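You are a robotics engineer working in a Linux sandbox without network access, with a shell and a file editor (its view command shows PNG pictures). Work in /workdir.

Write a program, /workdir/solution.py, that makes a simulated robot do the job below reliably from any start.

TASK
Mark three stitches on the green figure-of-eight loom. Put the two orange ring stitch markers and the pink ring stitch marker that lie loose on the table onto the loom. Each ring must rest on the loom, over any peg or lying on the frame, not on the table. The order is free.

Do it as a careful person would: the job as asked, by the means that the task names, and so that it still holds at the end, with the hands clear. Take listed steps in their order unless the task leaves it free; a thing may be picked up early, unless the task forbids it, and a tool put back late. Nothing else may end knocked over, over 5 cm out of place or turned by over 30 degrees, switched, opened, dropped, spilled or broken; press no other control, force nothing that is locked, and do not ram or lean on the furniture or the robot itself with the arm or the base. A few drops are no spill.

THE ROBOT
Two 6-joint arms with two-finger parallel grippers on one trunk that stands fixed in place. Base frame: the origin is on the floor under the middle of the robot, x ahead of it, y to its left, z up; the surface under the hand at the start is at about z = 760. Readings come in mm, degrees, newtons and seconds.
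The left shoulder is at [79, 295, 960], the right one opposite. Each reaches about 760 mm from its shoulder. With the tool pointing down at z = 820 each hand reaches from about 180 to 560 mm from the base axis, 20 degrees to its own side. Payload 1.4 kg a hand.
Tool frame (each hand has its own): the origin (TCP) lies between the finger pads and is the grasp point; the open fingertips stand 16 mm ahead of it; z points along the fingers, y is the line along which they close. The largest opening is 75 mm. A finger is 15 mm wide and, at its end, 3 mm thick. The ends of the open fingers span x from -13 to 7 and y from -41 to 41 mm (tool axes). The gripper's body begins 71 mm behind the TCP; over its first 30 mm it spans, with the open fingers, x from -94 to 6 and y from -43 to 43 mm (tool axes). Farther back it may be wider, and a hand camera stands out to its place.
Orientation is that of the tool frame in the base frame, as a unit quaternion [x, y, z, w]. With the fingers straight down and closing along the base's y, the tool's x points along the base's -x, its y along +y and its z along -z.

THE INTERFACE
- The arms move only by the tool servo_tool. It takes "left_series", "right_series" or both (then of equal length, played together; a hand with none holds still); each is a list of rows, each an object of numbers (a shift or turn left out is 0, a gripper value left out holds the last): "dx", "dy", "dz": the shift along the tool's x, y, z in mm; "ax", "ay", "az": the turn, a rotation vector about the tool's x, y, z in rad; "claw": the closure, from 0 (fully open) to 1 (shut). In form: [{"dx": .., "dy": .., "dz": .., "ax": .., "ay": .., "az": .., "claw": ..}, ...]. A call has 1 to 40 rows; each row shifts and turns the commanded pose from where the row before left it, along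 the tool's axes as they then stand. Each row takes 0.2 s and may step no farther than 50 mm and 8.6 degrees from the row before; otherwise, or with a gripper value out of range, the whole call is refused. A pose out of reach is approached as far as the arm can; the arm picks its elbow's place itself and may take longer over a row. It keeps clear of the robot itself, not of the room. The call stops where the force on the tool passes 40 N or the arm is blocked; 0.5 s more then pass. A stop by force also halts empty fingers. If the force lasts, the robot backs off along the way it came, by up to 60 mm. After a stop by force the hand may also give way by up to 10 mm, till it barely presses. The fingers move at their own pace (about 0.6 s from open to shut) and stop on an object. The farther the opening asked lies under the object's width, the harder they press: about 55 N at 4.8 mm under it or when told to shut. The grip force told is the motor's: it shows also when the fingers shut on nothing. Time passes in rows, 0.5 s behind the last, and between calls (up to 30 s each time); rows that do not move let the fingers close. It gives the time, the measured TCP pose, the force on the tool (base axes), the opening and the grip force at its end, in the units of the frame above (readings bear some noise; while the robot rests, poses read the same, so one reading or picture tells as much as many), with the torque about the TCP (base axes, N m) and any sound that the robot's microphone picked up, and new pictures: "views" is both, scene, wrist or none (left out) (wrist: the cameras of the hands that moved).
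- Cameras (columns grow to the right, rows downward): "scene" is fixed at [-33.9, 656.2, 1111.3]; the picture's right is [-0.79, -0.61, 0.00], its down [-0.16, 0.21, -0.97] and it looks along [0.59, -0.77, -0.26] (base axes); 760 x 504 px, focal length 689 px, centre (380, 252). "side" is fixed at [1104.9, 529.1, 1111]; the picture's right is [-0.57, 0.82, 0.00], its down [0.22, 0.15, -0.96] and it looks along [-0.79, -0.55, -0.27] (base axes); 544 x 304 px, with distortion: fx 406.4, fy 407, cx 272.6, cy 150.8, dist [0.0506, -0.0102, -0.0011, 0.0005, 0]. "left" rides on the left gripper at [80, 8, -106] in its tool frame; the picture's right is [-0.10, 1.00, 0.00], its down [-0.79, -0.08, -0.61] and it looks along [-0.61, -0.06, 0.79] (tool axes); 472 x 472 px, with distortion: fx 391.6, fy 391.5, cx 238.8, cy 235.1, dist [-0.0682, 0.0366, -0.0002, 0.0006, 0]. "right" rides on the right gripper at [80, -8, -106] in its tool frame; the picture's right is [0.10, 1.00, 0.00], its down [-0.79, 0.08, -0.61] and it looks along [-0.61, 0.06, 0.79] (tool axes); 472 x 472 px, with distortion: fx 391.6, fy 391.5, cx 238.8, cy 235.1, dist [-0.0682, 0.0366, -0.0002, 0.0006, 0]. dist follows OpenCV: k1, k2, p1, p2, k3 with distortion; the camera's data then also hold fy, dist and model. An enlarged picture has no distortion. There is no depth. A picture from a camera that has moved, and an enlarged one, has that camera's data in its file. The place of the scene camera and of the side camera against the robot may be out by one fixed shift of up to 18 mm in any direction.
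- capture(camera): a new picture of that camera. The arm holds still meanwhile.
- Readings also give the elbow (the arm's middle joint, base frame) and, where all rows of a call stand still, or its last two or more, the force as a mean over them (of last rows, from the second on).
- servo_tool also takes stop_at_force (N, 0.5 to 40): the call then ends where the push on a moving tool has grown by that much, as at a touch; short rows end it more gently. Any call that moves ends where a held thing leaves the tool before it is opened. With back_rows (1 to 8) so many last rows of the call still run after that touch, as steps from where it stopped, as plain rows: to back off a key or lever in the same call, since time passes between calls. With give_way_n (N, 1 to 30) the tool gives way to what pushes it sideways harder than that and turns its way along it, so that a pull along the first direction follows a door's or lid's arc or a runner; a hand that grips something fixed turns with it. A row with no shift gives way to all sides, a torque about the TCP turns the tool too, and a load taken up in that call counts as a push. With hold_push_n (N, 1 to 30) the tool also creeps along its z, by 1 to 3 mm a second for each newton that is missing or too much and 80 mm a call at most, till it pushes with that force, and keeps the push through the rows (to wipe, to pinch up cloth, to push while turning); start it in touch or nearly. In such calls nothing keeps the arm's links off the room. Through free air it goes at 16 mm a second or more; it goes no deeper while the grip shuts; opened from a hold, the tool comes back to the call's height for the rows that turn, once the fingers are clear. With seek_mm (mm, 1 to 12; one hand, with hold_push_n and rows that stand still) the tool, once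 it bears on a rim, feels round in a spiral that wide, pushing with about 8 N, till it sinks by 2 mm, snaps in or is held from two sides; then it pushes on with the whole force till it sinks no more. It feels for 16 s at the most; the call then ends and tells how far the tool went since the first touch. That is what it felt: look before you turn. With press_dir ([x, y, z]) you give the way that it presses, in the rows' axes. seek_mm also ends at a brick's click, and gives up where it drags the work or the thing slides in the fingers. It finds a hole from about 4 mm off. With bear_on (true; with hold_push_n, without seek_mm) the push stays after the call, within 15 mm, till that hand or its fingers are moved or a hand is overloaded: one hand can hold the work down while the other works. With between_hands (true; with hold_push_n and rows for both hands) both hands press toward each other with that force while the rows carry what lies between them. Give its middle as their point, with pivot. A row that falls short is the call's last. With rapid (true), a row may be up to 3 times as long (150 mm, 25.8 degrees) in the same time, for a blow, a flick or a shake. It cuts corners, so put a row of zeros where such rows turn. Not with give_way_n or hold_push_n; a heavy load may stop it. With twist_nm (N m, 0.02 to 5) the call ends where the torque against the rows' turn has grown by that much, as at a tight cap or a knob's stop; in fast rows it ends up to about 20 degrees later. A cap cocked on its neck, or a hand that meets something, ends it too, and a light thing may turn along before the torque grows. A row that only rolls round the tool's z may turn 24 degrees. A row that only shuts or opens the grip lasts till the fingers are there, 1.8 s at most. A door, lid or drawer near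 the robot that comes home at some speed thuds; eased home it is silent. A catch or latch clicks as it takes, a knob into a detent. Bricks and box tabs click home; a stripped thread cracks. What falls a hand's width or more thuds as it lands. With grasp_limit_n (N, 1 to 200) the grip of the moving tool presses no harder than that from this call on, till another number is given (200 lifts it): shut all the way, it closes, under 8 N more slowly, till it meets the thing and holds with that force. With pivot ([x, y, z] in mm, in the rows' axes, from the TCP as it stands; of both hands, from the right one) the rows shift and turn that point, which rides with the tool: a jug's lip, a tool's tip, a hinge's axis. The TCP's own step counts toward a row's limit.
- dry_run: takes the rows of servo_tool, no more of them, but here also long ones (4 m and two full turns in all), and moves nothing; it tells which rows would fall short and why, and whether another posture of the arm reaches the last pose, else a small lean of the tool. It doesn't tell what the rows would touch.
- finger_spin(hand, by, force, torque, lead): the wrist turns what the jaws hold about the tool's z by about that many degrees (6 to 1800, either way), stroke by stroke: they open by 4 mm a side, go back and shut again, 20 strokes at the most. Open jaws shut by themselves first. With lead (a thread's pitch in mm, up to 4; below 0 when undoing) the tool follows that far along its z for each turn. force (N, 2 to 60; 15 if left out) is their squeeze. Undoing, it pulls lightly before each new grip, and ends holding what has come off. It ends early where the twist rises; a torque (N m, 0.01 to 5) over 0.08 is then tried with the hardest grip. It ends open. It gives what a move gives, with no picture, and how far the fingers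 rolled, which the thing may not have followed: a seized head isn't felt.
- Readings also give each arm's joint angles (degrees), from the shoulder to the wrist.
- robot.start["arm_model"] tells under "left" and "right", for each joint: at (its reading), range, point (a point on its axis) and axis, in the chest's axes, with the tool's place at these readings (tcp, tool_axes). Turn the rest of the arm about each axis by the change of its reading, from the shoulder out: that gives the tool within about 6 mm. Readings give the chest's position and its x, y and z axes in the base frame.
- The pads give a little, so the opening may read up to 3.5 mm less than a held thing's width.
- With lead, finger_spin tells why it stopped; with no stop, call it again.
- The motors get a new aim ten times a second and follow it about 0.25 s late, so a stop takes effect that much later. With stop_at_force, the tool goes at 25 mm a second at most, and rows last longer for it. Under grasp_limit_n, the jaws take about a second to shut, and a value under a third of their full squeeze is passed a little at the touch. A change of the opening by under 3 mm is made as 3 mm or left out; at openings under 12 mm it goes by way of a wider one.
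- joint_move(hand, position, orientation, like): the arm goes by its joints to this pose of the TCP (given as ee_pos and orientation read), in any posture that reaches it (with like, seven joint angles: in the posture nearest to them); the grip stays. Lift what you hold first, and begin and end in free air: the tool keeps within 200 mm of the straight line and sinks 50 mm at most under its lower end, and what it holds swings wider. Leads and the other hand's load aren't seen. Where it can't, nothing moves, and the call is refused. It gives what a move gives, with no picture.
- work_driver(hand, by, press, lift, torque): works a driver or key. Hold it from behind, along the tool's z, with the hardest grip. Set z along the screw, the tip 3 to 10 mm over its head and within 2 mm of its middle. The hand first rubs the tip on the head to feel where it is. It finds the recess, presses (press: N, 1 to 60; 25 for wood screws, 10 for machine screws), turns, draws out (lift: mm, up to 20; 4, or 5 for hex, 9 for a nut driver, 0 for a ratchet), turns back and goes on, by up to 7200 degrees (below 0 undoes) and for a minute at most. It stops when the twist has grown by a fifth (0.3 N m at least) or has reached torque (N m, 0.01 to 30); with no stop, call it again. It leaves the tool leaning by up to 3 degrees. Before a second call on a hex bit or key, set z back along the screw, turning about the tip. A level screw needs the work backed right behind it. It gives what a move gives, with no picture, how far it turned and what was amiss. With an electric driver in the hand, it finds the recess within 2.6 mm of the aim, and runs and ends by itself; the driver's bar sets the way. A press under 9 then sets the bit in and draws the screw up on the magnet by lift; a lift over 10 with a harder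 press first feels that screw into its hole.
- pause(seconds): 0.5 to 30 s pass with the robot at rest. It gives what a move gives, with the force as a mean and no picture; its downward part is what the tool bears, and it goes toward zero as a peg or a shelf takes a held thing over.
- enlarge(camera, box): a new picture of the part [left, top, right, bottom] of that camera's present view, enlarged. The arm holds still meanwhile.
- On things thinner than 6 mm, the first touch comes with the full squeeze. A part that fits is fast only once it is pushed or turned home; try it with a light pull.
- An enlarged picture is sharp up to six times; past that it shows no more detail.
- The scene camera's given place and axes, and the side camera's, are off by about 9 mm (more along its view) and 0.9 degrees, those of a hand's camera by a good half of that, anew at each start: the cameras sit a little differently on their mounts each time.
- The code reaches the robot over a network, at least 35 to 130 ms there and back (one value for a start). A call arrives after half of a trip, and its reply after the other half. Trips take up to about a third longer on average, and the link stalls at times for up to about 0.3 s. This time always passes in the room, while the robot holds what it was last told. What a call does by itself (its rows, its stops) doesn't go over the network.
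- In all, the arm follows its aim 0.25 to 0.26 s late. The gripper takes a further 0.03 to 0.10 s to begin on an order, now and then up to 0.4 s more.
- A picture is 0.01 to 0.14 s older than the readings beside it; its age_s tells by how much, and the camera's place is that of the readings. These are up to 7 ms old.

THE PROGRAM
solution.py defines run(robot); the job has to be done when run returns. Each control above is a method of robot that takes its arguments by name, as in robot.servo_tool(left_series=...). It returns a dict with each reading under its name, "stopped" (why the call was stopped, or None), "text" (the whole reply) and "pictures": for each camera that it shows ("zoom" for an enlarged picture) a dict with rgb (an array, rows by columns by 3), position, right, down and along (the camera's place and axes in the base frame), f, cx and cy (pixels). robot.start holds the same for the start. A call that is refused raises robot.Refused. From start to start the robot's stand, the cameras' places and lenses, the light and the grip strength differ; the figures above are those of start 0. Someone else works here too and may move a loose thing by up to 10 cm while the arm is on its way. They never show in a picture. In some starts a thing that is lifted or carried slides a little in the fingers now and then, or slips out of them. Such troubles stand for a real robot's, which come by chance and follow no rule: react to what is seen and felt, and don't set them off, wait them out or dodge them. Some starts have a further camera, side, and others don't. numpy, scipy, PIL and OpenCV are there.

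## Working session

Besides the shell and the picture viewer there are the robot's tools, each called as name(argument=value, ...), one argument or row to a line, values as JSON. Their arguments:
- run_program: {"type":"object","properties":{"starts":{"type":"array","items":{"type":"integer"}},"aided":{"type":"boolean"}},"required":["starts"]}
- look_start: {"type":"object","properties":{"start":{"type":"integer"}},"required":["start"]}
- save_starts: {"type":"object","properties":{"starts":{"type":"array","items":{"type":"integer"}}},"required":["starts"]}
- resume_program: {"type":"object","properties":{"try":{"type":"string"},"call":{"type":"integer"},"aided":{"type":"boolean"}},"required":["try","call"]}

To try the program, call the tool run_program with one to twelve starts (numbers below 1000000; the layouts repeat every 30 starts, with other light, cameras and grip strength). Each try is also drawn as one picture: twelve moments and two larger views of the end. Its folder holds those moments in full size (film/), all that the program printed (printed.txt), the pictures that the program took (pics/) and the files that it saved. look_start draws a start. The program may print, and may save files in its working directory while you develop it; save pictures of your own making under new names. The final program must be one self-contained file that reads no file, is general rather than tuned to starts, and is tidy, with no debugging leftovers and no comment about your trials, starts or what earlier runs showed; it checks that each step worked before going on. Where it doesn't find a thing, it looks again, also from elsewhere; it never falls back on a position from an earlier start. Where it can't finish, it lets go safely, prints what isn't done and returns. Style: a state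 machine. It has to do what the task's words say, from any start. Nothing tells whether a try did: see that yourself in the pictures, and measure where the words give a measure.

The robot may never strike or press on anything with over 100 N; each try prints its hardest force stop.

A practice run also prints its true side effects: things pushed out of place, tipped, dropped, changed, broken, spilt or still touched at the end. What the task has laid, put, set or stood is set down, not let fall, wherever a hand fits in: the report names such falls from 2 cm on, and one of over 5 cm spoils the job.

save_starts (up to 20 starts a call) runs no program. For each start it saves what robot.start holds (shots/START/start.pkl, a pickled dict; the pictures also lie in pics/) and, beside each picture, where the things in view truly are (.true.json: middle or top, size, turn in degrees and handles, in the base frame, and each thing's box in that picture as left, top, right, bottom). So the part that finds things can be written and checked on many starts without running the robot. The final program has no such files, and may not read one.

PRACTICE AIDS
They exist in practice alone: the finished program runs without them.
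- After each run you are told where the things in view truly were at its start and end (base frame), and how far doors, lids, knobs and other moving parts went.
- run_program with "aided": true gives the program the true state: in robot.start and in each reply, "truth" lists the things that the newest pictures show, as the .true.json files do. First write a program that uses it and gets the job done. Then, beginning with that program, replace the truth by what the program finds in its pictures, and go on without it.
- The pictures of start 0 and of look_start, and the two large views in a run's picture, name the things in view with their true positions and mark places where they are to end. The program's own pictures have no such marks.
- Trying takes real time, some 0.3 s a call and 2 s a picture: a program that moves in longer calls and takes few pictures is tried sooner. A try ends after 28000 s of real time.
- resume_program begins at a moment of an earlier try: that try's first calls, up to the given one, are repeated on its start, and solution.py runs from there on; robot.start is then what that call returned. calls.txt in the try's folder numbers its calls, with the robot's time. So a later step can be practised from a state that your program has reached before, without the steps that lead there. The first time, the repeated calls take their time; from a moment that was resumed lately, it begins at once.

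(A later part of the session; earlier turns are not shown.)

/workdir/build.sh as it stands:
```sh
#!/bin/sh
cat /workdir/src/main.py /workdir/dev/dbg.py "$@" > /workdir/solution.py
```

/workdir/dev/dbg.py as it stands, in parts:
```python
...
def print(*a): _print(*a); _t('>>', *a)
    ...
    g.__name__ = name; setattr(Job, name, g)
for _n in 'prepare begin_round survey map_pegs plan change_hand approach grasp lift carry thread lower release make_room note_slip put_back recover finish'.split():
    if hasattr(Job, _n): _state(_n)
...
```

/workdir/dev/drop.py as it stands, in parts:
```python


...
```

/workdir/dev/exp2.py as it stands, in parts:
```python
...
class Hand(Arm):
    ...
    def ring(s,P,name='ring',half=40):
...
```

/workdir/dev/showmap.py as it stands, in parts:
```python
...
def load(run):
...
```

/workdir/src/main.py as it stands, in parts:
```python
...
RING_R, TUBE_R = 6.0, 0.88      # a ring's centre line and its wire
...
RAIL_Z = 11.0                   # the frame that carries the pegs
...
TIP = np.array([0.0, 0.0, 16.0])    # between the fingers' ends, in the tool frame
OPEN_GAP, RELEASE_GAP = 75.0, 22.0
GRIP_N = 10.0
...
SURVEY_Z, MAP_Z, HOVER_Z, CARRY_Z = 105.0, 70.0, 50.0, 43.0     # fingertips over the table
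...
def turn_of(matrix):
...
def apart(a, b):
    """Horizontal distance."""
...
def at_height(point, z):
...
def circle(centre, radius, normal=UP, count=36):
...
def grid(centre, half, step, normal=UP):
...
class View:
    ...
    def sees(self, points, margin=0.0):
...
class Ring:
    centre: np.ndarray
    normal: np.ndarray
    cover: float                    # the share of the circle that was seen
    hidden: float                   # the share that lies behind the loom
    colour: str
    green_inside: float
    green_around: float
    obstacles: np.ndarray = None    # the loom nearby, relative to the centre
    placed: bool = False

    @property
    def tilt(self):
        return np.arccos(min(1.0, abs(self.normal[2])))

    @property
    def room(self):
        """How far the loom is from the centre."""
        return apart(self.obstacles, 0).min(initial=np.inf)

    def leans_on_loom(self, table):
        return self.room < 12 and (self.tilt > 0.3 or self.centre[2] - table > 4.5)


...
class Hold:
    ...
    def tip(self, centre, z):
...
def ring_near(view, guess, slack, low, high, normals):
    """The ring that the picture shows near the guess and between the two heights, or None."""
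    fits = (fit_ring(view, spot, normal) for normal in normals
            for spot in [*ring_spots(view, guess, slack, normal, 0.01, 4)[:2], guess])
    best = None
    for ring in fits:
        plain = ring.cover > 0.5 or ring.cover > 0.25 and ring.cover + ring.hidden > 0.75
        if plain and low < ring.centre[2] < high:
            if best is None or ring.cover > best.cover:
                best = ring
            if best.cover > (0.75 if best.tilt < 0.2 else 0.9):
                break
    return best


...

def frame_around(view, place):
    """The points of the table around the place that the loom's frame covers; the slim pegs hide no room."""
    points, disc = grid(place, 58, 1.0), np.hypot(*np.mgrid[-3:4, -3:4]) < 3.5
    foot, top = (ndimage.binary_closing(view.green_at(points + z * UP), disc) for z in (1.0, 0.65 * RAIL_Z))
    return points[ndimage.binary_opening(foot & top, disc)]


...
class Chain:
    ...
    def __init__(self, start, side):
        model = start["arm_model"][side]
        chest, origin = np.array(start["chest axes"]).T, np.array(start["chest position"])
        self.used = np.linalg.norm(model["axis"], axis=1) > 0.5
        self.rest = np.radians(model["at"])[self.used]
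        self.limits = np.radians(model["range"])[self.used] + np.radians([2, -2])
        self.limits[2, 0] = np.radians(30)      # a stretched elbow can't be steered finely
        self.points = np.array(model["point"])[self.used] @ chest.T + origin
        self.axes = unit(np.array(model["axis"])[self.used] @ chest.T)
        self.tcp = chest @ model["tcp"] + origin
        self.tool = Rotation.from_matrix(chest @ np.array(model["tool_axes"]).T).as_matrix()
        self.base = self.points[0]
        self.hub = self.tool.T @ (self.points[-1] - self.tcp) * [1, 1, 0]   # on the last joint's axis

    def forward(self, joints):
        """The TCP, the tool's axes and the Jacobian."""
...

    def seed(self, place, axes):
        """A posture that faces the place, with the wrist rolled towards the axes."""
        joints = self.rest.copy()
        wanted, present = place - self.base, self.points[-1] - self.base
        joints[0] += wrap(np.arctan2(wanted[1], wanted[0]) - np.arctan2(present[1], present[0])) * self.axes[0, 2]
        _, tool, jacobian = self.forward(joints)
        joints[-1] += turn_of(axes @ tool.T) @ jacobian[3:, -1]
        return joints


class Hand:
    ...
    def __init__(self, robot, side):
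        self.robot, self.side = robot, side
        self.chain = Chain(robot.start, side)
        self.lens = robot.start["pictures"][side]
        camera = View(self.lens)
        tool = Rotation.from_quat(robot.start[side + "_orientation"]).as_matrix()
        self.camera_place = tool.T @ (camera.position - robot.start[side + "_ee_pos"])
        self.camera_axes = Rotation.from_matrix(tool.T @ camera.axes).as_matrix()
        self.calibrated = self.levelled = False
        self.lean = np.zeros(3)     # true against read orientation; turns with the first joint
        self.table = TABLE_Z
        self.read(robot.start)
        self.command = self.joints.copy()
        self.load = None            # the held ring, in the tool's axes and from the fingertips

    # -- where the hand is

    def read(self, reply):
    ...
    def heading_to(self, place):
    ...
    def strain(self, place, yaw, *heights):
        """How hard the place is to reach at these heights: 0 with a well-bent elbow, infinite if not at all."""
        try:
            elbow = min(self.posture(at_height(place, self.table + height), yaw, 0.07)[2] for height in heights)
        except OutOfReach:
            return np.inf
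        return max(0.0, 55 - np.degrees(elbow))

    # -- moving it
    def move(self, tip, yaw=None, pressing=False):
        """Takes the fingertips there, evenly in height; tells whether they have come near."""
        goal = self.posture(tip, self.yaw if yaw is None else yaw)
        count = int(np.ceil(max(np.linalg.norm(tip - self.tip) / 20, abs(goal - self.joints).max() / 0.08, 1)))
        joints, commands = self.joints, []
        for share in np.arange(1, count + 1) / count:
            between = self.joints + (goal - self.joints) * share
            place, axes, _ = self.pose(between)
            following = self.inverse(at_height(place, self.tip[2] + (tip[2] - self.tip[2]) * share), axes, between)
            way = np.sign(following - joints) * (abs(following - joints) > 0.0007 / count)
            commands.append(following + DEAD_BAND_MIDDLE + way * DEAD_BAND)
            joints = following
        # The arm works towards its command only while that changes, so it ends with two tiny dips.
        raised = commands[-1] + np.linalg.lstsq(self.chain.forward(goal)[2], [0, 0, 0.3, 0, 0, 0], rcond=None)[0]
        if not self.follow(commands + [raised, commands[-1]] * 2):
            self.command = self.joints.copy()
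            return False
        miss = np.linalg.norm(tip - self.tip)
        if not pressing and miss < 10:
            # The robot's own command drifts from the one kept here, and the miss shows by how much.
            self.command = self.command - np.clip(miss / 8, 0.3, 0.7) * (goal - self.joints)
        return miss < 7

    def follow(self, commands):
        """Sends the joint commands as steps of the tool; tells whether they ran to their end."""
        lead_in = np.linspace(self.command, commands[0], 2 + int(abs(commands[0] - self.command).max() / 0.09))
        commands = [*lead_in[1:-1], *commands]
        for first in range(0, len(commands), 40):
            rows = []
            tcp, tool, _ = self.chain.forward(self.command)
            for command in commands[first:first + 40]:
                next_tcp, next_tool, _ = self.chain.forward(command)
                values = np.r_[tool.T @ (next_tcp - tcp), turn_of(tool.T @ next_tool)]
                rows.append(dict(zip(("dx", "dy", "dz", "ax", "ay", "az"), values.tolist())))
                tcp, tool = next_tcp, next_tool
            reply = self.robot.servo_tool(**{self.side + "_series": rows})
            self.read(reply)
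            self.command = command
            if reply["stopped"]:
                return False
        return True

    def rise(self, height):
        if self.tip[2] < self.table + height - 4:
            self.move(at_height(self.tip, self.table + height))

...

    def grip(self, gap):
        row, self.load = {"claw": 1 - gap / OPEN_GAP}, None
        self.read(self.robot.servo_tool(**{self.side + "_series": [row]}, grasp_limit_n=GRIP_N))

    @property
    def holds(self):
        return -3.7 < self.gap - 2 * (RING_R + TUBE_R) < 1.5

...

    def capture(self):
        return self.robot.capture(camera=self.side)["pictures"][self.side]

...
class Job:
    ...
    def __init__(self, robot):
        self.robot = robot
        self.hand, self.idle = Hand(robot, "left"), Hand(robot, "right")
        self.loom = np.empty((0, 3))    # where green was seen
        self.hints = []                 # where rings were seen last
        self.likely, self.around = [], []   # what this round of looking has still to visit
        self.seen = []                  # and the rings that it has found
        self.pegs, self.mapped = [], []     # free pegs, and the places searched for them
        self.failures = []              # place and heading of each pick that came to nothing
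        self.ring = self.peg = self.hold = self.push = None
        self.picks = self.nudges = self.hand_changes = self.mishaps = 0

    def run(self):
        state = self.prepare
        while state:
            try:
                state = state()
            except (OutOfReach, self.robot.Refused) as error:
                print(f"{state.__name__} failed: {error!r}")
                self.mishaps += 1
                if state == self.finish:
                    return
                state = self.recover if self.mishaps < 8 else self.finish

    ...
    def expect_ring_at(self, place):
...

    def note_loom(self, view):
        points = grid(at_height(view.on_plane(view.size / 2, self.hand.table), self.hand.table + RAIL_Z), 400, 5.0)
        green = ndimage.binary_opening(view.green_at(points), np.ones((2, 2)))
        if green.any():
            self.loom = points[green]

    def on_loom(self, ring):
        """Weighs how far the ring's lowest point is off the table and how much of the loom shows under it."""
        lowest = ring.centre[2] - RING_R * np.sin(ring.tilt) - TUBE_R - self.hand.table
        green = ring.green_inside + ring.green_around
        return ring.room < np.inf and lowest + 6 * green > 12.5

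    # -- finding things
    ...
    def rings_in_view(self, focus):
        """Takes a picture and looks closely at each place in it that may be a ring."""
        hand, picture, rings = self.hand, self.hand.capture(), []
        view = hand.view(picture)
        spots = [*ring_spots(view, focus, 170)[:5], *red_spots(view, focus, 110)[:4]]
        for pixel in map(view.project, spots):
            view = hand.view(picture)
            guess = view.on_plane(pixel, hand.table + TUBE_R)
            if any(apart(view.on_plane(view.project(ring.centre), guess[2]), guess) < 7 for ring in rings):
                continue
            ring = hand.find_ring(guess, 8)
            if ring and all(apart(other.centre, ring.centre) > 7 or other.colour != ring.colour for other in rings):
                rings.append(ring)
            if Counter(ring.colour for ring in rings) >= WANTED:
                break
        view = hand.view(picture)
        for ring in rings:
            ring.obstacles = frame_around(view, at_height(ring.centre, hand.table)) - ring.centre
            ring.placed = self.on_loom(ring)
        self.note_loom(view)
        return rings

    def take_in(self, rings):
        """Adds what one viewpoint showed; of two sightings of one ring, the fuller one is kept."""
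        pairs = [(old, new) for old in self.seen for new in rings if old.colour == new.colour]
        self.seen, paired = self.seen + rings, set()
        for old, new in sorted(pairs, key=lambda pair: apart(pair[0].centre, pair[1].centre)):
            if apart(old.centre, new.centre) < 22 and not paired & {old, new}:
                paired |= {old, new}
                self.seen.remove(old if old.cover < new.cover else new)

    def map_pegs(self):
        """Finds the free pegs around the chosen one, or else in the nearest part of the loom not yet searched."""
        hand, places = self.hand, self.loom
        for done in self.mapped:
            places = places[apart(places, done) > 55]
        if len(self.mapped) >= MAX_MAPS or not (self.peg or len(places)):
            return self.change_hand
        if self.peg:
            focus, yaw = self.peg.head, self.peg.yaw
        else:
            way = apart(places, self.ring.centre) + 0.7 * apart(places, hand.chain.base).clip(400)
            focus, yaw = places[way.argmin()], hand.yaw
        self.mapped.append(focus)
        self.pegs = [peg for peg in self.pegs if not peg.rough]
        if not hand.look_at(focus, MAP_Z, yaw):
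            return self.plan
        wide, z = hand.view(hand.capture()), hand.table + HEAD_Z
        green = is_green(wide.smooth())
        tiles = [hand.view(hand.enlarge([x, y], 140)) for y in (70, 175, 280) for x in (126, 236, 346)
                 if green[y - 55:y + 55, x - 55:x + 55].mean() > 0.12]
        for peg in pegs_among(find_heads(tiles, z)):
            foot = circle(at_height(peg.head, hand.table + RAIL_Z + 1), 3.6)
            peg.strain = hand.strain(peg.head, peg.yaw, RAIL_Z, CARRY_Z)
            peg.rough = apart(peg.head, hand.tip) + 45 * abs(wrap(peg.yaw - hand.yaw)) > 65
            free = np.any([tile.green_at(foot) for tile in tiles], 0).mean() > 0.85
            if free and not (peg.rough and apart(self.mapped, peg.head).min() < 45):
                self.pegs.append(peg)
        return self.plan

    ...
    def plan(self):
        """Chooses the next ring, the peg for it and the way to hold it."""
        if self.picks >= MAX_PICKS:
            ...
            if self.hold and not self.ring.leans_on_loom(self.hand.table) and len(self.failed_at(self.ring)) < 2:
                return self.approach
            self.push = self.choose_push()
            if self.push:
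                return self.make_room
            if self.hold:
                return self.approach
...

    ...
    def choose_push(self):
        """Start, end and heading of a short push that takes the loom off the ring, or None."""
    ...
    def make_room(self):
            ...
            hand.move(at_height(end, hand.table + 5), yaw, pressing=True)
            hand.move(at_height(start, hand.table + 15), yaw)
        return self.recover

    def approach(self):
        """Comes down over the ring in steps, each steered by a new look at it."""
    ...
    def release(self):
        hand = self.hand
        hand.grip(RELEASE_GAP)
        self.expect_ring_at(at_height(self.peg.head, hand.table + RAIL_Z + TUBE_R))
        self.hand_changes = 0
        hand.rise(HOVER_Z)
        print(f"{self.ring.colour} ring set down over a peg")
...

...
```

run_program(
  starts=[6],
  aided=true,
)

```text
start 6: the program ran to its end; ended at 16 s after 8 calls; force stops 0; side effects: none; picture: runs/024_start6/film.png
truly, at the start (base frame, mm): ring stitch marker middle [421.0, 117.0, 761.0], turned -135.0 degrees; serpentine knitting loom middle [491.0, 7.0, 777.0], turned -155.0 degrees; ring stitch marker middle [357.0, 53.0, 761.0], turned -135.0 degrees; ring stitch marker middle [389.0, 85.0, 761.0], turned -135.0 degrees; coil stitch marker middle [392.0, 20.0, 772.0], turned -155.0 degrees
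truly, at the end (base frame, mm): ring stitch marker middle [421.0, 117.0, 761.0], turned -135.0 degrees; serpentine knitting loom middle [491.0, 7.0, 777.0], turned -155.0 degrees; ring stitch marker middle [357.0, 53.0, 761.0], turned -135.0 degrees; ring stitch marker middle [389.0, 85.0, 761.0], turned -135.0 degrees; knitted swatch middle [305.0, -464.0, 765.0], its own corners [[298.0, -324.0, 765.0], [168.0, -457.0, 765.0], [309.0, -596.0, 765.0], [439.0, -462.0, 765.0]], 100% lying open; ring stitch marker middle [325.0, -304.0, 761.0], turned -135.0 degrees; coil stitch marker middle [369.0, -275.0, 761.0], turned -135.0 degrees; oval stitch marker middle [369.0, -274.0, 761.0], turned -138.0 degrees; yarn scale middle [152.0, -626.0, 769.0], turned -135.0 degrees; spot key middle [521.0, -490.0, 773.0], slid to -0.0 (shut 0.0, open 1.0); lamp key middle [541.0, -481.0, 773.0], slid to -0.0 (shut 0.0, open 1.0); lamp remote middle [545.0, -478.0, 766.0], turned -154.0 degrees; yarn cake middle [315.0, -753.0, 788.0], turned 100.0 degrees
truly, parts that move: spot key slides from 0 (shut) to 1 (open) mm: -0 at the start, -0 to -0 on the way, -0 at the end; lamp key slides from 0 (shut) to 1 (open) mm: -0 at the start, -0 to -0 on the way, -0 at the end
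03, 0.07, -0.08]
left_finger_gap: 75.0
left_grasp_force: 0.1
left_joint angles: [13.2, 12.1, 0.0, 98.6, 69.3, 90.1, 13.0]
left_elbow: [133.8, 283.0, 1217.9]
right_ee_pos: [270.8, -380.0, 978. | 8.7 [332.9, 226.2, 947.2] [13.2, 12.1, 0.0, 98.6, 69.3, 90.1, 13.0]
back 100 stopped= None | keys ['stopped', 'text', 't', "left joints allow a turn about the tool's z of", 'truth', 'pictures'] | t: 10.3
left_ee_pos: [235.1, 225.0, 947.4]
left_orientation: [0.001, 1.0, -0.001, 0.004]
left_force: [4.7, -1.3, 1.6]
left_wrist_torque: [-0.05, -0.08, -0.08]
left_finger_gap: 75.0
left_grasp_force: 0.1
left_joint angles: [18.9, -8.8, 0.0, 120.1, 68.3, 90.0, 18.8]
left_elbow: [41.0, 307.0, 1221.1]
right_ee_pos: [270.7, -380.0, 9 | 10.3 [235.1, 225.0, 947.4] [18.9, -8.8, 0.0, 120.1, 68.3, 90.0, 18.8]
across stopped= None | keys ['stopped', 'text', 't', 'left hand out of reach, approached as far as the arm can', "left joints allow a turn about the tool's z of", 'truth', 'pictures'] | t: 13.4
left_ee_pos: [42.6, -152.2, 899.1]
left_orientation: [0.002, 1.0, -0.005, 0.0]
left_force: [-0.8, 11.5, -0.9]
left_wrist_torque: [-0.04, 0.05, 0.0]
left_finger_gap: 75.0
left_grasp_force: 0.0
left_joint angles: [86.6, 42.7, 0.0, 64.4, 72.3, 89.9, 86.4]
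left_elbow: [72.1, 101.0, 1154.0]
left hand out of reach, approached  | 13.4 [42.6, -152.2, 899.1] [86.6, 42.7, 0.0, 64.4, 72.3, 89.9, 86.4]
back 40 stopped= None | keys ['stopped', 'text', 't', "left joints allow a turn about the tool's z of", 'truth', 'pictures'] | t: 14.4
left_ee_pos: [41.1, -112.5, 893.0]
left_orientation: [0.001, 1.0, 0.003, -0.001]
left_force: [0.7, -7.9, -0.1]
left_wrist_torque: [0.06, 0.04, 0.01]
left_finger_gap: 75.0
left_grasp_force: 0.0
left_joint angles: [86.5, 33.9, 0.0, 80.4, 66.2, 89.9, 86.4]
left_elbow: [69.9, 133.0, 1178.8]
right_ee_pos: [270.6, -380.0, 978. | 14.4 [41.1, -112.5, 893.0] [86.5, 33.9, 0.0, 80.4, 66.2, 89.9, 86.4]
back 100 stopped= None | keys ['stopped', 'text', 't', 'left hand out of reach, approached as far as the arm can', "left joints allow a turn about the tool's z of", 'truth', 'pictures'] | t: 15.8
left_ee_pos: [39.6, -50.6, 892.5]
left_orientation: [-0.001, 1.0, 0.005, -0.001]
left_force: [-0.4, -6.2, -0.5]
left_wrist_torque: [0.01, 0.08, 0.02]
left_finger_gap: 75.0
left_grasp_force: 0.0
left_joint angles: [86.1, 20.6, 0.0, 100.3, 59.8, 89.9, 86.2]
left_elbow: [67.9, 186.9, 1206.9]
left hand out of reach, approach | 15.8 [39.6, -50.6, 892.5] [86.1, 20.6, 0.0, 100.3, 59.8, 89.9, 86.2]
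```

```bash
cd /workdir && grep -E "stopped=|\| [0-9.]+ \[|out of reach" runs/024_start6/printed.txt | cut -c1-330; python - <<'E'
import pickle,glob
f=sorted(glob.glob('/workdir/shots/*/start.pkl'))[0];s=pickle.load(open(f,'rb'))
print(s['arm_model']['left']['range'],s['arm_model']['right']['range']); print([k for k in s])
E
```

```text
out stopped= None | keys ['stopped', 'text', 't', 'left hand out of reach, approached as far as the arm can', "left joints allow a turn about the tool's z of", 'truth', 'pictures'] | t: 6.2
left hand out of reach, approache | 6.2 [471.3, 227.3, 954.7] [9.1, 46.6, 0.0, 44.8, 87.9, 90.2, 9.3]
back 40 stopped= None | keys ['stopped', 'text', 't', "left joints allow a turn about the tool's z of", 'truth', 'pictures'] | t: 7.1
rig | 7.1 [433.3, 230.4, 947.6] [9.5, 34.9, 0.0, 66.3, 78.8, 90.2, 9.4]
back 100 stopped= None | keys ['stopped', 'text', 't', "left joints allow a turn about the tool's z of", 'truth', 'pictures'] | t: 8.7
right_ee_pos: [270.8, -380.0, 978. | 8.7 [332.9, 226.2, 947.2] [13.2, 12.1, 0.0, 98.6, 69.3, 90.1, 13.0]
back 100 stopped= None | keys ['stopped', 'text', 't', "left joints allow a turn about the tool's z of", 'truth', 'pictures'] | t: 10.3
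right_ee_pos: [270.7, -380.0, 9 | 10.3 [235.1, 225.0, 947.4] [18.9, -8.8, 0.0, 120.1, 68.3, 90.0, 18.8]
across stopped= None | keys ['stopped', 'text', 't', 'left hand out of reach, approached as far as the arm can', "left joints allow a turn about the tool's z of", 'truth', 'pictures'] | t: 13.4
left hand out of reach, approached  | 13.4 [42.6, -152.2, 899.1] [86.6, 42.7, 0.0, 64.4, 72.3, 89.9, 86.4]
back 40 stopped= None | keys ['stopped', 'text', 't', "left joints allow a turn about the tool's z of", 'truth', 'pictures'] | t: 14.4
right_ee_pos: [270.6, -380.0, 978. | 14.4 [41.1, -112.5, 893.0] [86.5, 33.9, 0.0, 80.4, 66.2, 89.9, 86.4]
back 100 stopped= None | keys ['stopped', 'text', 't', 'left hand out of reach, approached as far as the arm can', "left joints allow a turn about the tool's z of", 'truth', 'pictures'] | t: 15.8
left hand out of reach, approach | 15.8 [39.6, -50.6, 892.5] [86.1, 20.6, 0.0, 100.3, 59.8, 89.9, 86.2]
[[-148.0, 173.0], [-88.0, 118.0], [0.0, 0.0], [2.0, 175.0], [-88.0, 88.0], [2.0, 178.0], [-118.0, 118.0]] [[-148.0, 173.0], [-88.0, 118.0], [0.0, 0.0], [2.0, 175.0], [-88.0, 88.0], [2.0, 178.0], [-118.0, 118.0]]
['stopped', 'text', 't', 'left_ee_pos', 'left_orientation', 'left_force', 'left_wrist_torque', 'left_finger_gap', 'left_grasp_force', 'left_joint angles', 'left_elbow', 'right_ee_pos', 'right_orientation', 'right_force', 'right_wrist_torque', 'right_finger_gap', 'right_grasp_force', 'right_joint angles', 'right_elbow', 'chest position', 'chest axes', 'pictures', 'arm_model']
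```

```bash
cd /workdir && cp src/main.py dev/main_v2.py && grep -h -E "^   grip" runs/01[3-9]*/trace.txt runs/02[0-2]*/trace.txt | awk '$2>0{d=$2-$4; if(d>m)m=d; n++} END{print n,"openings, worst shortfall",m}' && python - <<'E'
s=open('src/main.py').read()
def rep(a,b):
    global s
    assert s.count(a)==1,(a,s.count(a))
    s=s.replace(a,b)
# rings cut off by the picture's edge
rep('''        if plain and low < ring.centre[2] < high:
''','''        whole = view.sees(circle(ring.centre, RING_R + TUBE_R, ring.normal)).mean() > 0.85
        if plain and whole and low < ring.centre[2] < high:
''')
rep('''    obstacles: np.ndarray = None    # the loom nearby, relative to the centre
    placed: bool = False
''','''    obstacles: np.ndarray = None    # the loom nearby and all that is out of sight, relative to the centre
    in_focus: bool = False          # the camera was aimed at this very ring
    placed: bool = False
''')
rep('"""How far the loom is from the centre."""','"""How far the nearest obstacle is from the centre."""')
rep('''def frame_around(view, place):
    """The points of the table around the place that the loom's frame covers; the slim pegs hide no room."""
    points, disc = grid(place, 58, 1.0), np.hypot(*np.mgrid[-3:4, -3:4]) < 3.5
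''','''def under_frame(view, points):
    """Which points of a millimetre grid on the table the loom's frame covers; the slim pegs hide no room."""
    disc = np.hypot(*np.mgrid[-3:4, -3:4]) < 3.5
''')
rep("    return points[ndimage.binary_opening(foot & top, disc)]\n","    return ndimage.binary_opening(foot & top, disc)\n")
rep('''            ring.obstacles = frame_around(view, at_height(ring.centre, hand.table)) - ring.centre
''','''            points = grid(at_height(ring.centre, hand.table), 58, 1.0)
            ring.obstacles = points[under_frame(view, points) | ~hand.in_sight(points)] - ring.centre
            ring.in_focus = apart(ring.centre, focus) < 25
''')
rep('''    def capture(self):
''','''    def in_sight(self, points):
        """Which of the points are in the picture with no finger in front of them."""
        view = self.view(self.lens)
        rays = (points - view.position) @ self.axes
        passing = self.camera_place + rays * (TIP[2] - self.camera_place[2]) / rays[..., 2:]
        return view.sees(points) & ((passing[..., 0] > 8) | (abs(passing[..., 1]) < self.gap / 2 - 2))

    def capture(self):
''')
rep('''of two sightings of one ring, the fuller one is kept."""''','''of two sightings of one ring, the better one is kept."""''')
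rep("self.seen.remove(old if old.cover < new.cover else new)","self.seen.remove(min(old, new, key=lambda ring: (ring.in_focus, ring.cover)))")
rep("        return ring.room < np.inf and lowest + 6 * green > 12.5\n","        return green > 1.25 or ring.room < 20 and lowest + 6 * green > 12.5\n")
rep('''                return self.approach
            self.push = self.choose_push()
''','''                return self.approach
            if not self.ring.in_focus:
                return self.inspect
            self.push = self.choose_push()
''')
rep('''    def map_pegs(self):
''','''    def inspect(self):
        """Forgets a ring that seems hard to get at, to see it anew with the camera aimed at it."""
        self.seen.remove(self.ring)
        self.likely.insert(0, (self.ring.centre, self.hand.heading_to(self.ring.centre)))
        return self.survey

    def map_pegs(self):
''')
# reach
rep('''        self.limits[2, 0] = np.radians(30)      # a stretched elbow can't be steered finely
''','''        self.limits[2, 0] = np.radians(18)      # near full stretch the elbow can't be steered
''')
rep("        return max(0.0, 55 - np.degrees(elbow))\n","        return max(0.0, 55 - np.degrees(elbow)) if elbow > np.radians(34) else np.inf\n")
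rep("hand.strain(peg.head, peg.yaw, RAIL_Z, CARRY_Z)","hand.strain(peg.head, peg.yaw, RAIL_Z, HOVER_Z)")
rep('''    def seed(self, place, axes):
''','''    def rows(self, first, last):
        """Steps of the tool, each within a row's limits, that lead from one posture to the other."""
        (tcp, tool, _), (next_tcp, next_tool, _) = self.forward(first), self.forward(last)
        shift, rotation = tool.T @ (next_tcp - tcp), turn_of(tool.T @ next_tool)
        if np.linalg.norm(shift) > 45 or np.linalg.norm(rotation) > 0.14:
            return self.rows(first, (first + last) / 2) + self.rows((first + last) / 2, last)
        return [dict(zip(("dx", "dy", "dz", "ax", "ay", "az"), np.r_[shift, rotation].tolist()))]

    def seed(self, place, axes):
''')
a=s.index("        lead_in = np.linspace(self.command");b=s.index("    def rise(self, height):")
s=s[:a]+'''        rows = [row for pair in zip([self.command, *commands], commands) for row in self.chain.rows(*pair)]
        for first in range(0, len(rows), 40):
            reply = self.robot.servo_tool(**{self.side + "_series": rows[first:first + 40]})
            self.read(reply)
            if reply["stopped"] or "out of reach" in reply["text"]:
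                self.command = self.joints.copy()
                return False
        self.command = commands[-1]
        return True

'''+s[b:]
rep('''            self.command = self.joints.copy()
            return False
        miss = np.linalg.norm(tip - self.tip)
        if not pressing and miss < 10:
''','''            return False
        miss = np.linalg.norm(tip - self.tip)
        if not pressing and (miss < 10 or tip[2] > self.table + CARRY_Z):
''')
rep('''    def grip(self, gap):
        row, self.load = {"claw": 1 - gap / OPEN_GAP}, None
        self.read(self.robot.servo_tool(**{self.side + "_series": [row]}, grasp_limit_n=GRIP_N))
''','''    def grip(self, gap):
        """Sets the opening. Fingers that can't open shut again, lest they take along what hems them in."""
        row, self.load = {"claw": 1 - gap / OPEN_GAP}, None
        self.read(self.robot.servo_tool(**{self.side + "_series": [row]}, grasp_limit_n=GRIP_N))
        if self.gap < gap - 6:
            self.grip(0)
''')
rep('''            hand.move(at_height(start, hand.table + 15), yaw)
        return self.recover
''','''            hand.move(at_height(start, hand.table + 15), yaw)
        hand.rise(HOVER_Z)
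        return self.recover
''')
rep('''        hand.grip(RELEASE_GAP)
        self.expect_ring_at(''','''        hand.grip(RELEASE_GAP)
        if hand.holds:
            return self.put_back
        self.expect_ring_at(''')
rep('''                self.mishaps += 1
''','''                self.mishaps += 1
                self.forget_pegs()
''')
s=s.replace('''        self.pegs, self.mapped = [], []
        print''','''        self.forget_pegs()
        print''')
rep('''                self.pegs, self.mapped = [], []
''','''                self.forget_pegs()
''')
rep('''    def note_loom(self, view):
''','''    def forget_pegs(self):
        self.pegs, self.mapped = [], []

    def note_loom(self, view):
''')
open('src/main.py','w').write(s)
E
grep -n "forget_pegs" src/main.py; sed -i 's/begin_round survey map_pegs/begin_round survey inspect map_pegs/' dev/dbg.py; python -m pyflakes src/main.py 2>&1 | head; awk 'length>120{print FILENAME": "FNR}' src/main.py
```

```text
939 openings, worst shortfall 1.2
742:                self.forget_pegs()
758:    def forget_pegs(self):
974:        self.forget_pegs()
984:        self.forget_pegs()
1063:                self.forget_pegs()
python3.13: No module named pyflakes
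```

```bash
cd /workdir && echo "_SEED=1" > dev/p.py && ./build.sh dev/shift.py dev/p.py && python -c "import solution" && echo built
```

```text
built
```

run_program(
  starts=[1,2,6],
  aided=true,
)

```text
start 1: the program ran to its end; ended at 202 s after 181 calls; force stops 0; side effects: none; picture: runs/025_start1/film.png
truly, at the start (base frame, mm): ring stitch marker middle [421.0, 46.0, 761.0], turned -135.0 degrees; serpentine knitting loom middle [491.0, -64.0, 777.0], turned -155.0 degrees; ring stitch marker middle [357.0, -18.0, 761.0], turned -135.0 degrees; ring stitch marker middle [389.0, 14.0, 761.0], turned -135.0 degrees; coil stitch marker middle [392.0, -51.0, 772.0], turned -155.0 degrees
truly, at the end (base frame, mm): ring stitch marker middle [484.0, 7.0, 772.0], turned -130.0 degrees; serpentine knitting loom middle [491.0, -64.0, 777.0], turned -155.0 degrees; ring stitch marker middle [375.0, -60.0, 772.0], turned -128.0 degrees; ring stitch marker middle [479.0, -10.0, 772.0], turned -126.0 degrees; ring stitch marker middle [325.0, -375.0, 761.0], turned -135.0 degrees; coil stitch marker middle [369.0, -345.0, 761.0], turned -135.0 degrees; oval stitch marker middle [369.0, -345.0, 761.0], turned -138.0 degrees; knitted swatch middle [305.0, -535.0, 765.0], its own corners [[298.0, -394.0, 765.0], [168.0, -528.0, 765.0], [309.0, -666.0, 765.0], [439.0, -533.0, 765.0]], 100% lying open; spot key middle [521.0, -561.0, 773.0], slid to -0.0 (shut 0.0, open 1.0); lamp key middle [541.0, -552.0, 773.0], slid to -0.0 (shut 0.0, open 1.0); lamp remote middle [545.0, -549.0, 766.0], turned -154.0 degrees; yarn scale middle [152.0, -696.0, 769.0], turned -135.0 degrees; coil stitch marker middle [392.0, -51.0, 772.0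], turned -155.0 degrees
truly, parts that move: spot key slides from 0 (shut) to 1 (open) mm: -0 at the start, -0 to -0 on the way, -0 at the end; lamp key slides from 0 (shut) to 1 (open) mm: -0 at the start, -0 to -0 on the way, -0 at the end
0 on the loom, 3 to fetch
SHIFT ring belief [41. 76.  0.]
the ring is not to be seen where it was
0 on the loom, 3 to fetch
pink ring set down over a peg
1 on the loom, 2 to fetch
SHIFT loom belief [ 26. -50.   0.]
carry failed: OutOfReach()
1 on the loom, 2 to fetch
SHIFT ring belief [-30.  74.   0.]
the ring is not to be seen where it was
1 on the loom, 2 to fetch
orange ring set down over a peg
2 on the loom, 1 to fetch
orange ring set down over a peg
3 on the loom, 0 to fetch
done: all three ring markers rest on the loom
calls 181 pics 92 t 201.8

start 2: the program ran to its end; ended at 251 s after 198 calls; force stops 0; side effects: none; picture: runs/025_start2/film.png
truly, at the start (base frame, mm): ring stitch marker middle [456.0, 81.0, 761.0], turned -135.0 degrees; serpentine knitting loom middle [527.0, -28.0, 777.0], turned -155.0 degrees; ring stitch marker middle [392.0, 18.0, 761.0], turned -135.0 degrees; ring stitch marker middle [424.0, 50.0, 761.0], turned -135.0 degrees; coil stitch marker middle [427.0, -15.0, 772.0], turned -155.0 degrees; oval stitch marker middle [404.0, -309.0, 761.0], turned -138.0 degrees; coil stitch marker middle [404.0, -310.0, 761.0], turned -135.0 degrees; ring stitch marker middle [361.0, -339.0, 761.0], turned -135.0 degrees; knitted swatch middle [340.0, -499.0, 765.0], its own corners [[334.0, -359.0, 765.0], [204.0, -493.0, 765.0], [344.0, -631.0, 765.0], [475.0, -497.0, 765.0]], 100% lying open
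truly, at the end (base frame, mm): serpentine knitting loom middle [527.0, -28.0, 777.0], turned -155.0 degrees; ring stitch marker middle [410.0, -23.0, 772.0], turned -120.0 degrees; ring stitch marker middle [410.0, -22.0, 789.0], turned -141.0 degrees; ring stitch marker middle [361.0, -339.0, 761.0], turned -135.0 degrees; knitted swatch middle [340.0, -499.0, 765.0], its own corners [[334.0, -359.0, 765.0], [204.0, -493.0, 765.0], [344.0, -631.0, 765.0], [475.0, -497.0, 765.0]], 100% lying open; coil stitch marker middle [404.0, -310.0, 761.0], turned -135.0 degrees; oval stitch marker middle [404.0, -309.0, 761.0], turned -138.0 degrees; yarn scale middle [188.0, -661.0, 769.0], turned -135.0 degrees; spot key middle [556.0, -526.0, 773.0], slid to -0.0 (shut 0.0, open 1.0); lamp key middle [576.0, -516.0, 773.0], slid to -0.0 (shut 0.0, open 1.0); lamp remote middle [580.0, -513.0, 766.0], turned -154.0 degrees; coil stitch marker middle [427.0, -16.0, 772.0], turned -155.0 degrees
truly, parts that move: spot key slides from 0 (shut) to 1 (open) mm: -0 at the start, -0 to -0 on the way, -0 at the end; lamp key slides from 0 (shut) to 1 (open) mm: -0 at the start, -0 to -0 on the way, -0 at the end
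0 on the loom, 3 to fetch
SHIFT ring belief [-28.  84.   0.]
the ring is not to be seen where it was
0 on the loom, 3 to fetch
pink ring set down over a peg
1 on the loom, 2 to fetch
SHIFT loom belief [25. 27.  0.]
the ring has left the fingers
2 on the loom, 1 to fetch
SHIFT ring belief [-8. 71.  0.]
the ring is not to be seen where it was
2 on the loom, 1 to fetch
the peg is not where it was
2 on the loom, 1 to fetch
orange ring set down over a peg
2 on the loom, 1 to fetch
3 on the loom, 0 to fetch
done: all three ring markers rest on the loom
calls 198 pics 106 t 251.1

start 6: the program ran to its end; ended at 222 s after 206 calls; force stops 0; side effects: none; picture: runs/025_start6/film.png
truly, at the start (base frame, mm): ring stitch marker middle [421.0, 117.0, 761.0], turned -135.0 degrees; serpentine knitting loom middle [491.0, 7.0, 777.0], turned -155.0 degrees; ring stitch marker middle [357.0, 53.0, 761.0], turned -135.0 degrees; ring stitch marker middle [389.0, 85.0, 761.0], turned -135.0 degrees; coil stitch marker middle [392.0, 20.0, 772.0], turned -155.0 degrees
truly, at the end (base frame, mm): ring stitch marker middle [489.0, 95.0, 772.0], turned -135.0 degrees; serpentine knitting loom middle [491.0, 7.0, 777.0], turned -155.0 degrees; ring stitch marker middle [375.0, 12.0, 772.0], turned -134.0 degrees; ring stitch marker middle [501.0, 127.0, 772.0], turned -135.0 degrees; knitted swatch middle [305.0, -464.0, 765.0], its own corners [[298.0, -324.0, 765.0], [168.0, -457.0, 765.0], [309.0, -596.0, 765.0], [439.0, -462.0, 765.0]], 100% lying open; ring stitch marker middle [325.0, -304.0, 761.0], turned -135.0 degrees; coil stitch marker middle [369.0, -275.0, 761.0], turned -135.0 degrees; oval stitch marker middle [369.0, -274.0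, 761.0], turned -138.0 degrees; yarn scale middle [152.0, -626.0, 769.0], turned -135.0 degrees; spot key middle [521.0, -490.0, 773.0], slid to -0.0 (shut 0.0, open 1.0); lamp key middle [541.0, -481.0, 773.0], slid to -0.0 (shut 0.0, open 1.0); lamp remote middle [545.0, -478.0, 766.0], turned -154.0 degrees; yarn cake middle [315.0, -753.0, 788.0], turned 100.0 degrees; coil stitch marker middle [392.0, 20.0, 772.0], turned -155.0 degrees
truly, parts that move: count key slides from 0 (shut) to 1 (open) mm: -0 at the start, -0 to -0 on the way, -0 at the end; spot key slides from 0 (shut) to 1 (open) mm: -0 at the start, -0 to -0 on the way, -0 at the end; lamp key slides from 0 (shut) to 1 (open) mm: -0 at the start, -0 to -0 on the way, -0 at the end
0 on the loom, 3 to fetch
SHIFT ring belief [-16.  43.   0.]
the ring is not to be seen where it was
0 on the loom, 3 to fetch
pink ring set down over a peg
1 on the loom, 2 to fetch
SHIFT loom belief [-8. 30.  0.]
the peg is not where it was
1 on the loom, 2 to fetch
SHIFT ring belief [-6. 95.  0.]
the ring is not to be seen where it was
1 on the loom, 2 to fetch
orange ring set down over a peg
2 on the loom, 1 to fetch
orange ring set down over a peg
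3 on the loom, 0 to fetch
done: all three ring markers rest on the loom
calls 206 pics 109 t 221.6
```

```bash
cd /workdir && grep -n -E "^(inspect|carry|lower|release|put_back|map_pegs)|>>|#[0-9]+ ring|no ring|peg [\[N]|STOP" runs/025_start2/trace.txt | cut -c1-185 | sed -n '36,125p' | grep -v -E "rel \[ *-?[0-9.]+ +-?[0-9.]+ +([0-9]|1[0-9]|2[0-9]|4[0-9]|5[0-9])\.[0-9 ]*\] n .*cover 1.00"
```

```text
100:   #42 ring [422.91  37.49 765.19] rel [ 0.35 -0.05 -0.2 ] n [ 0.08 -0.48] cover 1.00+0.00 orange green 0.00 0.00 [424, 50, 761, 0]
104:   #43 ring [422.98  37.6  807.39] rel [-0.17 -0.13  0.4 ] n [ 0.47 -0.28] cover 0.82+0.00 orange green 0.00 0.00 [424, 49, 802, 0]
105:>> SHIFT loom belief [25. 27.  0.]
106:carry call 81 table 764.6 lean [-2.05  4.11  0.  ]
109:      peg [406.44 -36.14 796.62] shift [ 2.43 -3.76  0.  ] off ring [-0.24 -4.69 10.54] [406, -19, 802, 0]
111:      peg [405.97 -36.35 796.62] shift [-0.46 -0.21  0.  ] off ring [-0.08 -1.16  5.41] [408, -21, 797, 0]
112:   STOPPED stopped in row 5 (left hand): the held thing left the tool; the commanded pose is now the measured one | t: 95.7 ; left_ee_pos: [407.5, -37.1, 815.1] ; left_orientation: 
113:   move t=95.7 l to [405.76 -36.35 797.44] yaw 35 elb 65 err [ 1.69 -0.8   4.  ] tilt [ 0.18 -0.23] F [0.2, 0.2, -0.2] gap 1.1 STOP
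115:>> the ring has left the fingers
123:   #48 ring [454.31  69.17 766.74] rel [-98.16  38.63 102.07] n [0.2  0.46] cover 0.96+0.00 orange green 0.00 0.00 [456, 81, 761, 0]
124:   #49 ring [406.34 -35.05 779.85] rel [  0.36 -19.65  88.59] n [-1.65  7.5 ] cover 0.82+0.03 pink green 0.76 0.59 [410, -23, 772, 6]
125:   #50 ring [407.84 -33.8  793.48] rel [ -1.58 -19.41  74.97] n [ 0.47 56.47] cover 0.82+0.00 orange green 0.21 0.47 [410, -22, 789, 81]
127:>> 2 on the loom, 1 to fetch
130:>> SHIFT ring belief [-8. 71.  0.]
134:   #51 no ring near [446.07 139.78 766.64] [[456, 81, 761, 0], [410, -23, 772, 6], [410, -22, 789, 81]]
135:>> the ring is not to be seen where it was
141:   #53 ring [406.79 -36.6  778.72] rel [-53.91 -56.84  94.69] n [7.07 3.47] cover 0.90+0.00 pink green 0.96 0.78 [410, -23, 772, 6]
142:   #54 ring [406.92 -36.16 795.83] rel [-53.89 -56.36  77.58] n [-9.14  1.1 ] cover 0.91+0.00 orange green 0.54 0.56 [410, -22, 789, 81]
143:   #55 ring [453.85  67.1  766.6 ] rel [-37.39  55.82 106.95] n [-0.24  0.56] cover 0.98+0.00 orange green 0.00 0.00 [456, 81, 761, 0]
145:>> 2 on the loom, 1 to fetch
160:   #60 ring [454.77  69.44 765.1 ] rel [ 3.18 -1.22 -0.32] n [ 0.13 -0.17] cover 1.00+0.00 orange green 0.00 0.00 [456, 81, 761, 0]
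164:   #61 ring [456.09  70.07 806.92] rel [ 2.58 -0.14  0.46] n [ 0.88 -0.  ] cover 0.94+0.00 orange green 0.00 0.00 [457, 82, 802, 0]
165:carry call 118 table 764.5 lean [-1.47  3.94  0.  ]
168:      peg None shift None off ring None [431, -2, 804, 0]
169:>> the peg is not where it was
170:put_back call 121 table 764.5 lean [-1.47  3.94  0.  ]
181:   #64 ring [454.77  65.72 766.07] rel [ 33.65 -33.78 103.04] n [-0.08 -0.36] cover 1.00+0.00 orange green 0.00 0.00 [457, 80, 761, 0]
182:   #65 ring [407.3  -35.83 778.85] rel [-65.61  18.34  90.11] n [52.73  3.59] cover 0.71+0.18 pink green 0.98 0.61 [410, -23, 772, 6]
183:   #66 no ring near [389.76 -43.28 766.08] [[457, 80, 761, 0], [410, -23, 772, 6], [410, -22, 789, 81]]
184:   #67 no ring near [391.75 -47.27 766.08] [[457, 80, 761, 0], [410, -23, 772, 6], [410, -22, 789, 81]]
187:   #69 ring [409.97 -31.86 793.34] rel [ -45.9  -107.75   77.55] n [-12.89  15.22] cover 0.94+0.00 orange green 0.86 0.63 [410, -22, 789, 81]
188:   #70 ring [409.95 -31.58 776.85] rel [ -45.71 -107.52   94.04] n [7.23 2.74] cover 0.86+0.03 pink green 0.97 0.76 [410, -23, 772, 6]
189:   #71 ring [457.95  70.73 766.08] rel [-34.84   4.97 104.79] n [ 0.34 -0.85] cover 1.00+0.00 orange green 0.00 0.00 [457, 80, 761, 0]
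191:>> 2 on the loom, 1 to fetch
194:map_pegs call 139 table 765.2 lean [-2.   4.3  0. ]
199:map_pegs call 147 table 765.2 lean [-2.   4.3  0. ]
222:   #91 ring [459.24  64.4  807.53] rel [-0.47 -0.16  1.04] n [ 1.17 -0.13] cover 0.86+0.00 orange green 0.00 0.00 [461, 78, 803, 1]
223:carry call 170 table 764.3 lean [-1.33  3.91  0.  ]
226:      peg [553.17  97.44 796.31] shift [-0.77 -0.89  0.  ] off ring [-1.87  1.04 10.63] [549, 108, 803, 0]
228:      peg [553.16  95.74 796.31] shift [-0.01 -1.7   0.  ] off ring [-0.61 -0.29  6.34] [550, 106, 799, 0]
230:      peg [552.25  95.62 796.31] shift [-0.91 -0.12  0.  ] off ring [-0.49 -0.42  2.16] [549, 106, 794, 0]
232:      peg [551.7   94.96 796.31] shift [-0.54 -0.66  0.  ] off ring [-0.28 -1.24 -2.15] [550, 105, 790, 0]
234:      peg [551.27  94.79 796.31] shift [-0.44 -0.17  0.  ] off ring [-0.44 -0.28 -6.23] [549, 106, 786, 0]
235:lower call 180 table 764.3 lean [-1.33  3.91  0.  ]
237:      peg [550.95  94.78 796.31] shift [-0.32 -0.01  0.  ] off ring [  0.31  -0.58 -13.83] [550, 106, 779, 0]
239:release call 183 table 764.3 lean [-1.33  3.91  0.  ]
242:>> orange ring set down over a peg
247:   #99 ring [409.6  -33.87 779.72] rel [-95.98  -9.66  90.92] n [ 2.04 -7.28] cover 0.74+0.11 pink green 0.94 0.71 [410, -23, 772, 6]
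248:   #100 ring [398.49 -45.09 778.42] rel [-111.54  -12.33   92.25] n [ 1.81 55.37] cover 0.68+0.00 orange green 0.26 0.36 [410, -23, 772, 6]
251:   #102 ring [551.33  98.88 777.43] rel [-90.97   5.19  91.63] n [6.94 1.67] cover 0.87+0.12 orange green 0.98 0.77 [549, 106, 772, 5]
253:>> 2 on the loom, 1 to fetch
256:inspect call 193 table 764.3 lean [-1.33  3.91  0.  ]
259:   #104 ring [405.43 -37.42 778.56] rel [-35.56  12.49  88.45] n [49.79 -0.85] cover 0.67+0.00 pink green 1.00 0.87 [410, -23, 772, 6]
260:   #105 ring [406.06 -37.73 794.95] rel [-36.14  12.69  72.05] n [-20.38 -10.32] cover 0.93+0.00 orange green 0.46 0.37 [410, -22, 789, 81]
262:>> 3 on the loom, 0 to fetch
264:>> done: all three ring markers rest on the loom
```

```bash
cd /workdir && echo "_SEED=5; _N=2; _OUT=(4,17)" > dev/p.py && ./build.sh dev/drop.py dev/p.py && echo built
```

```text
built
```

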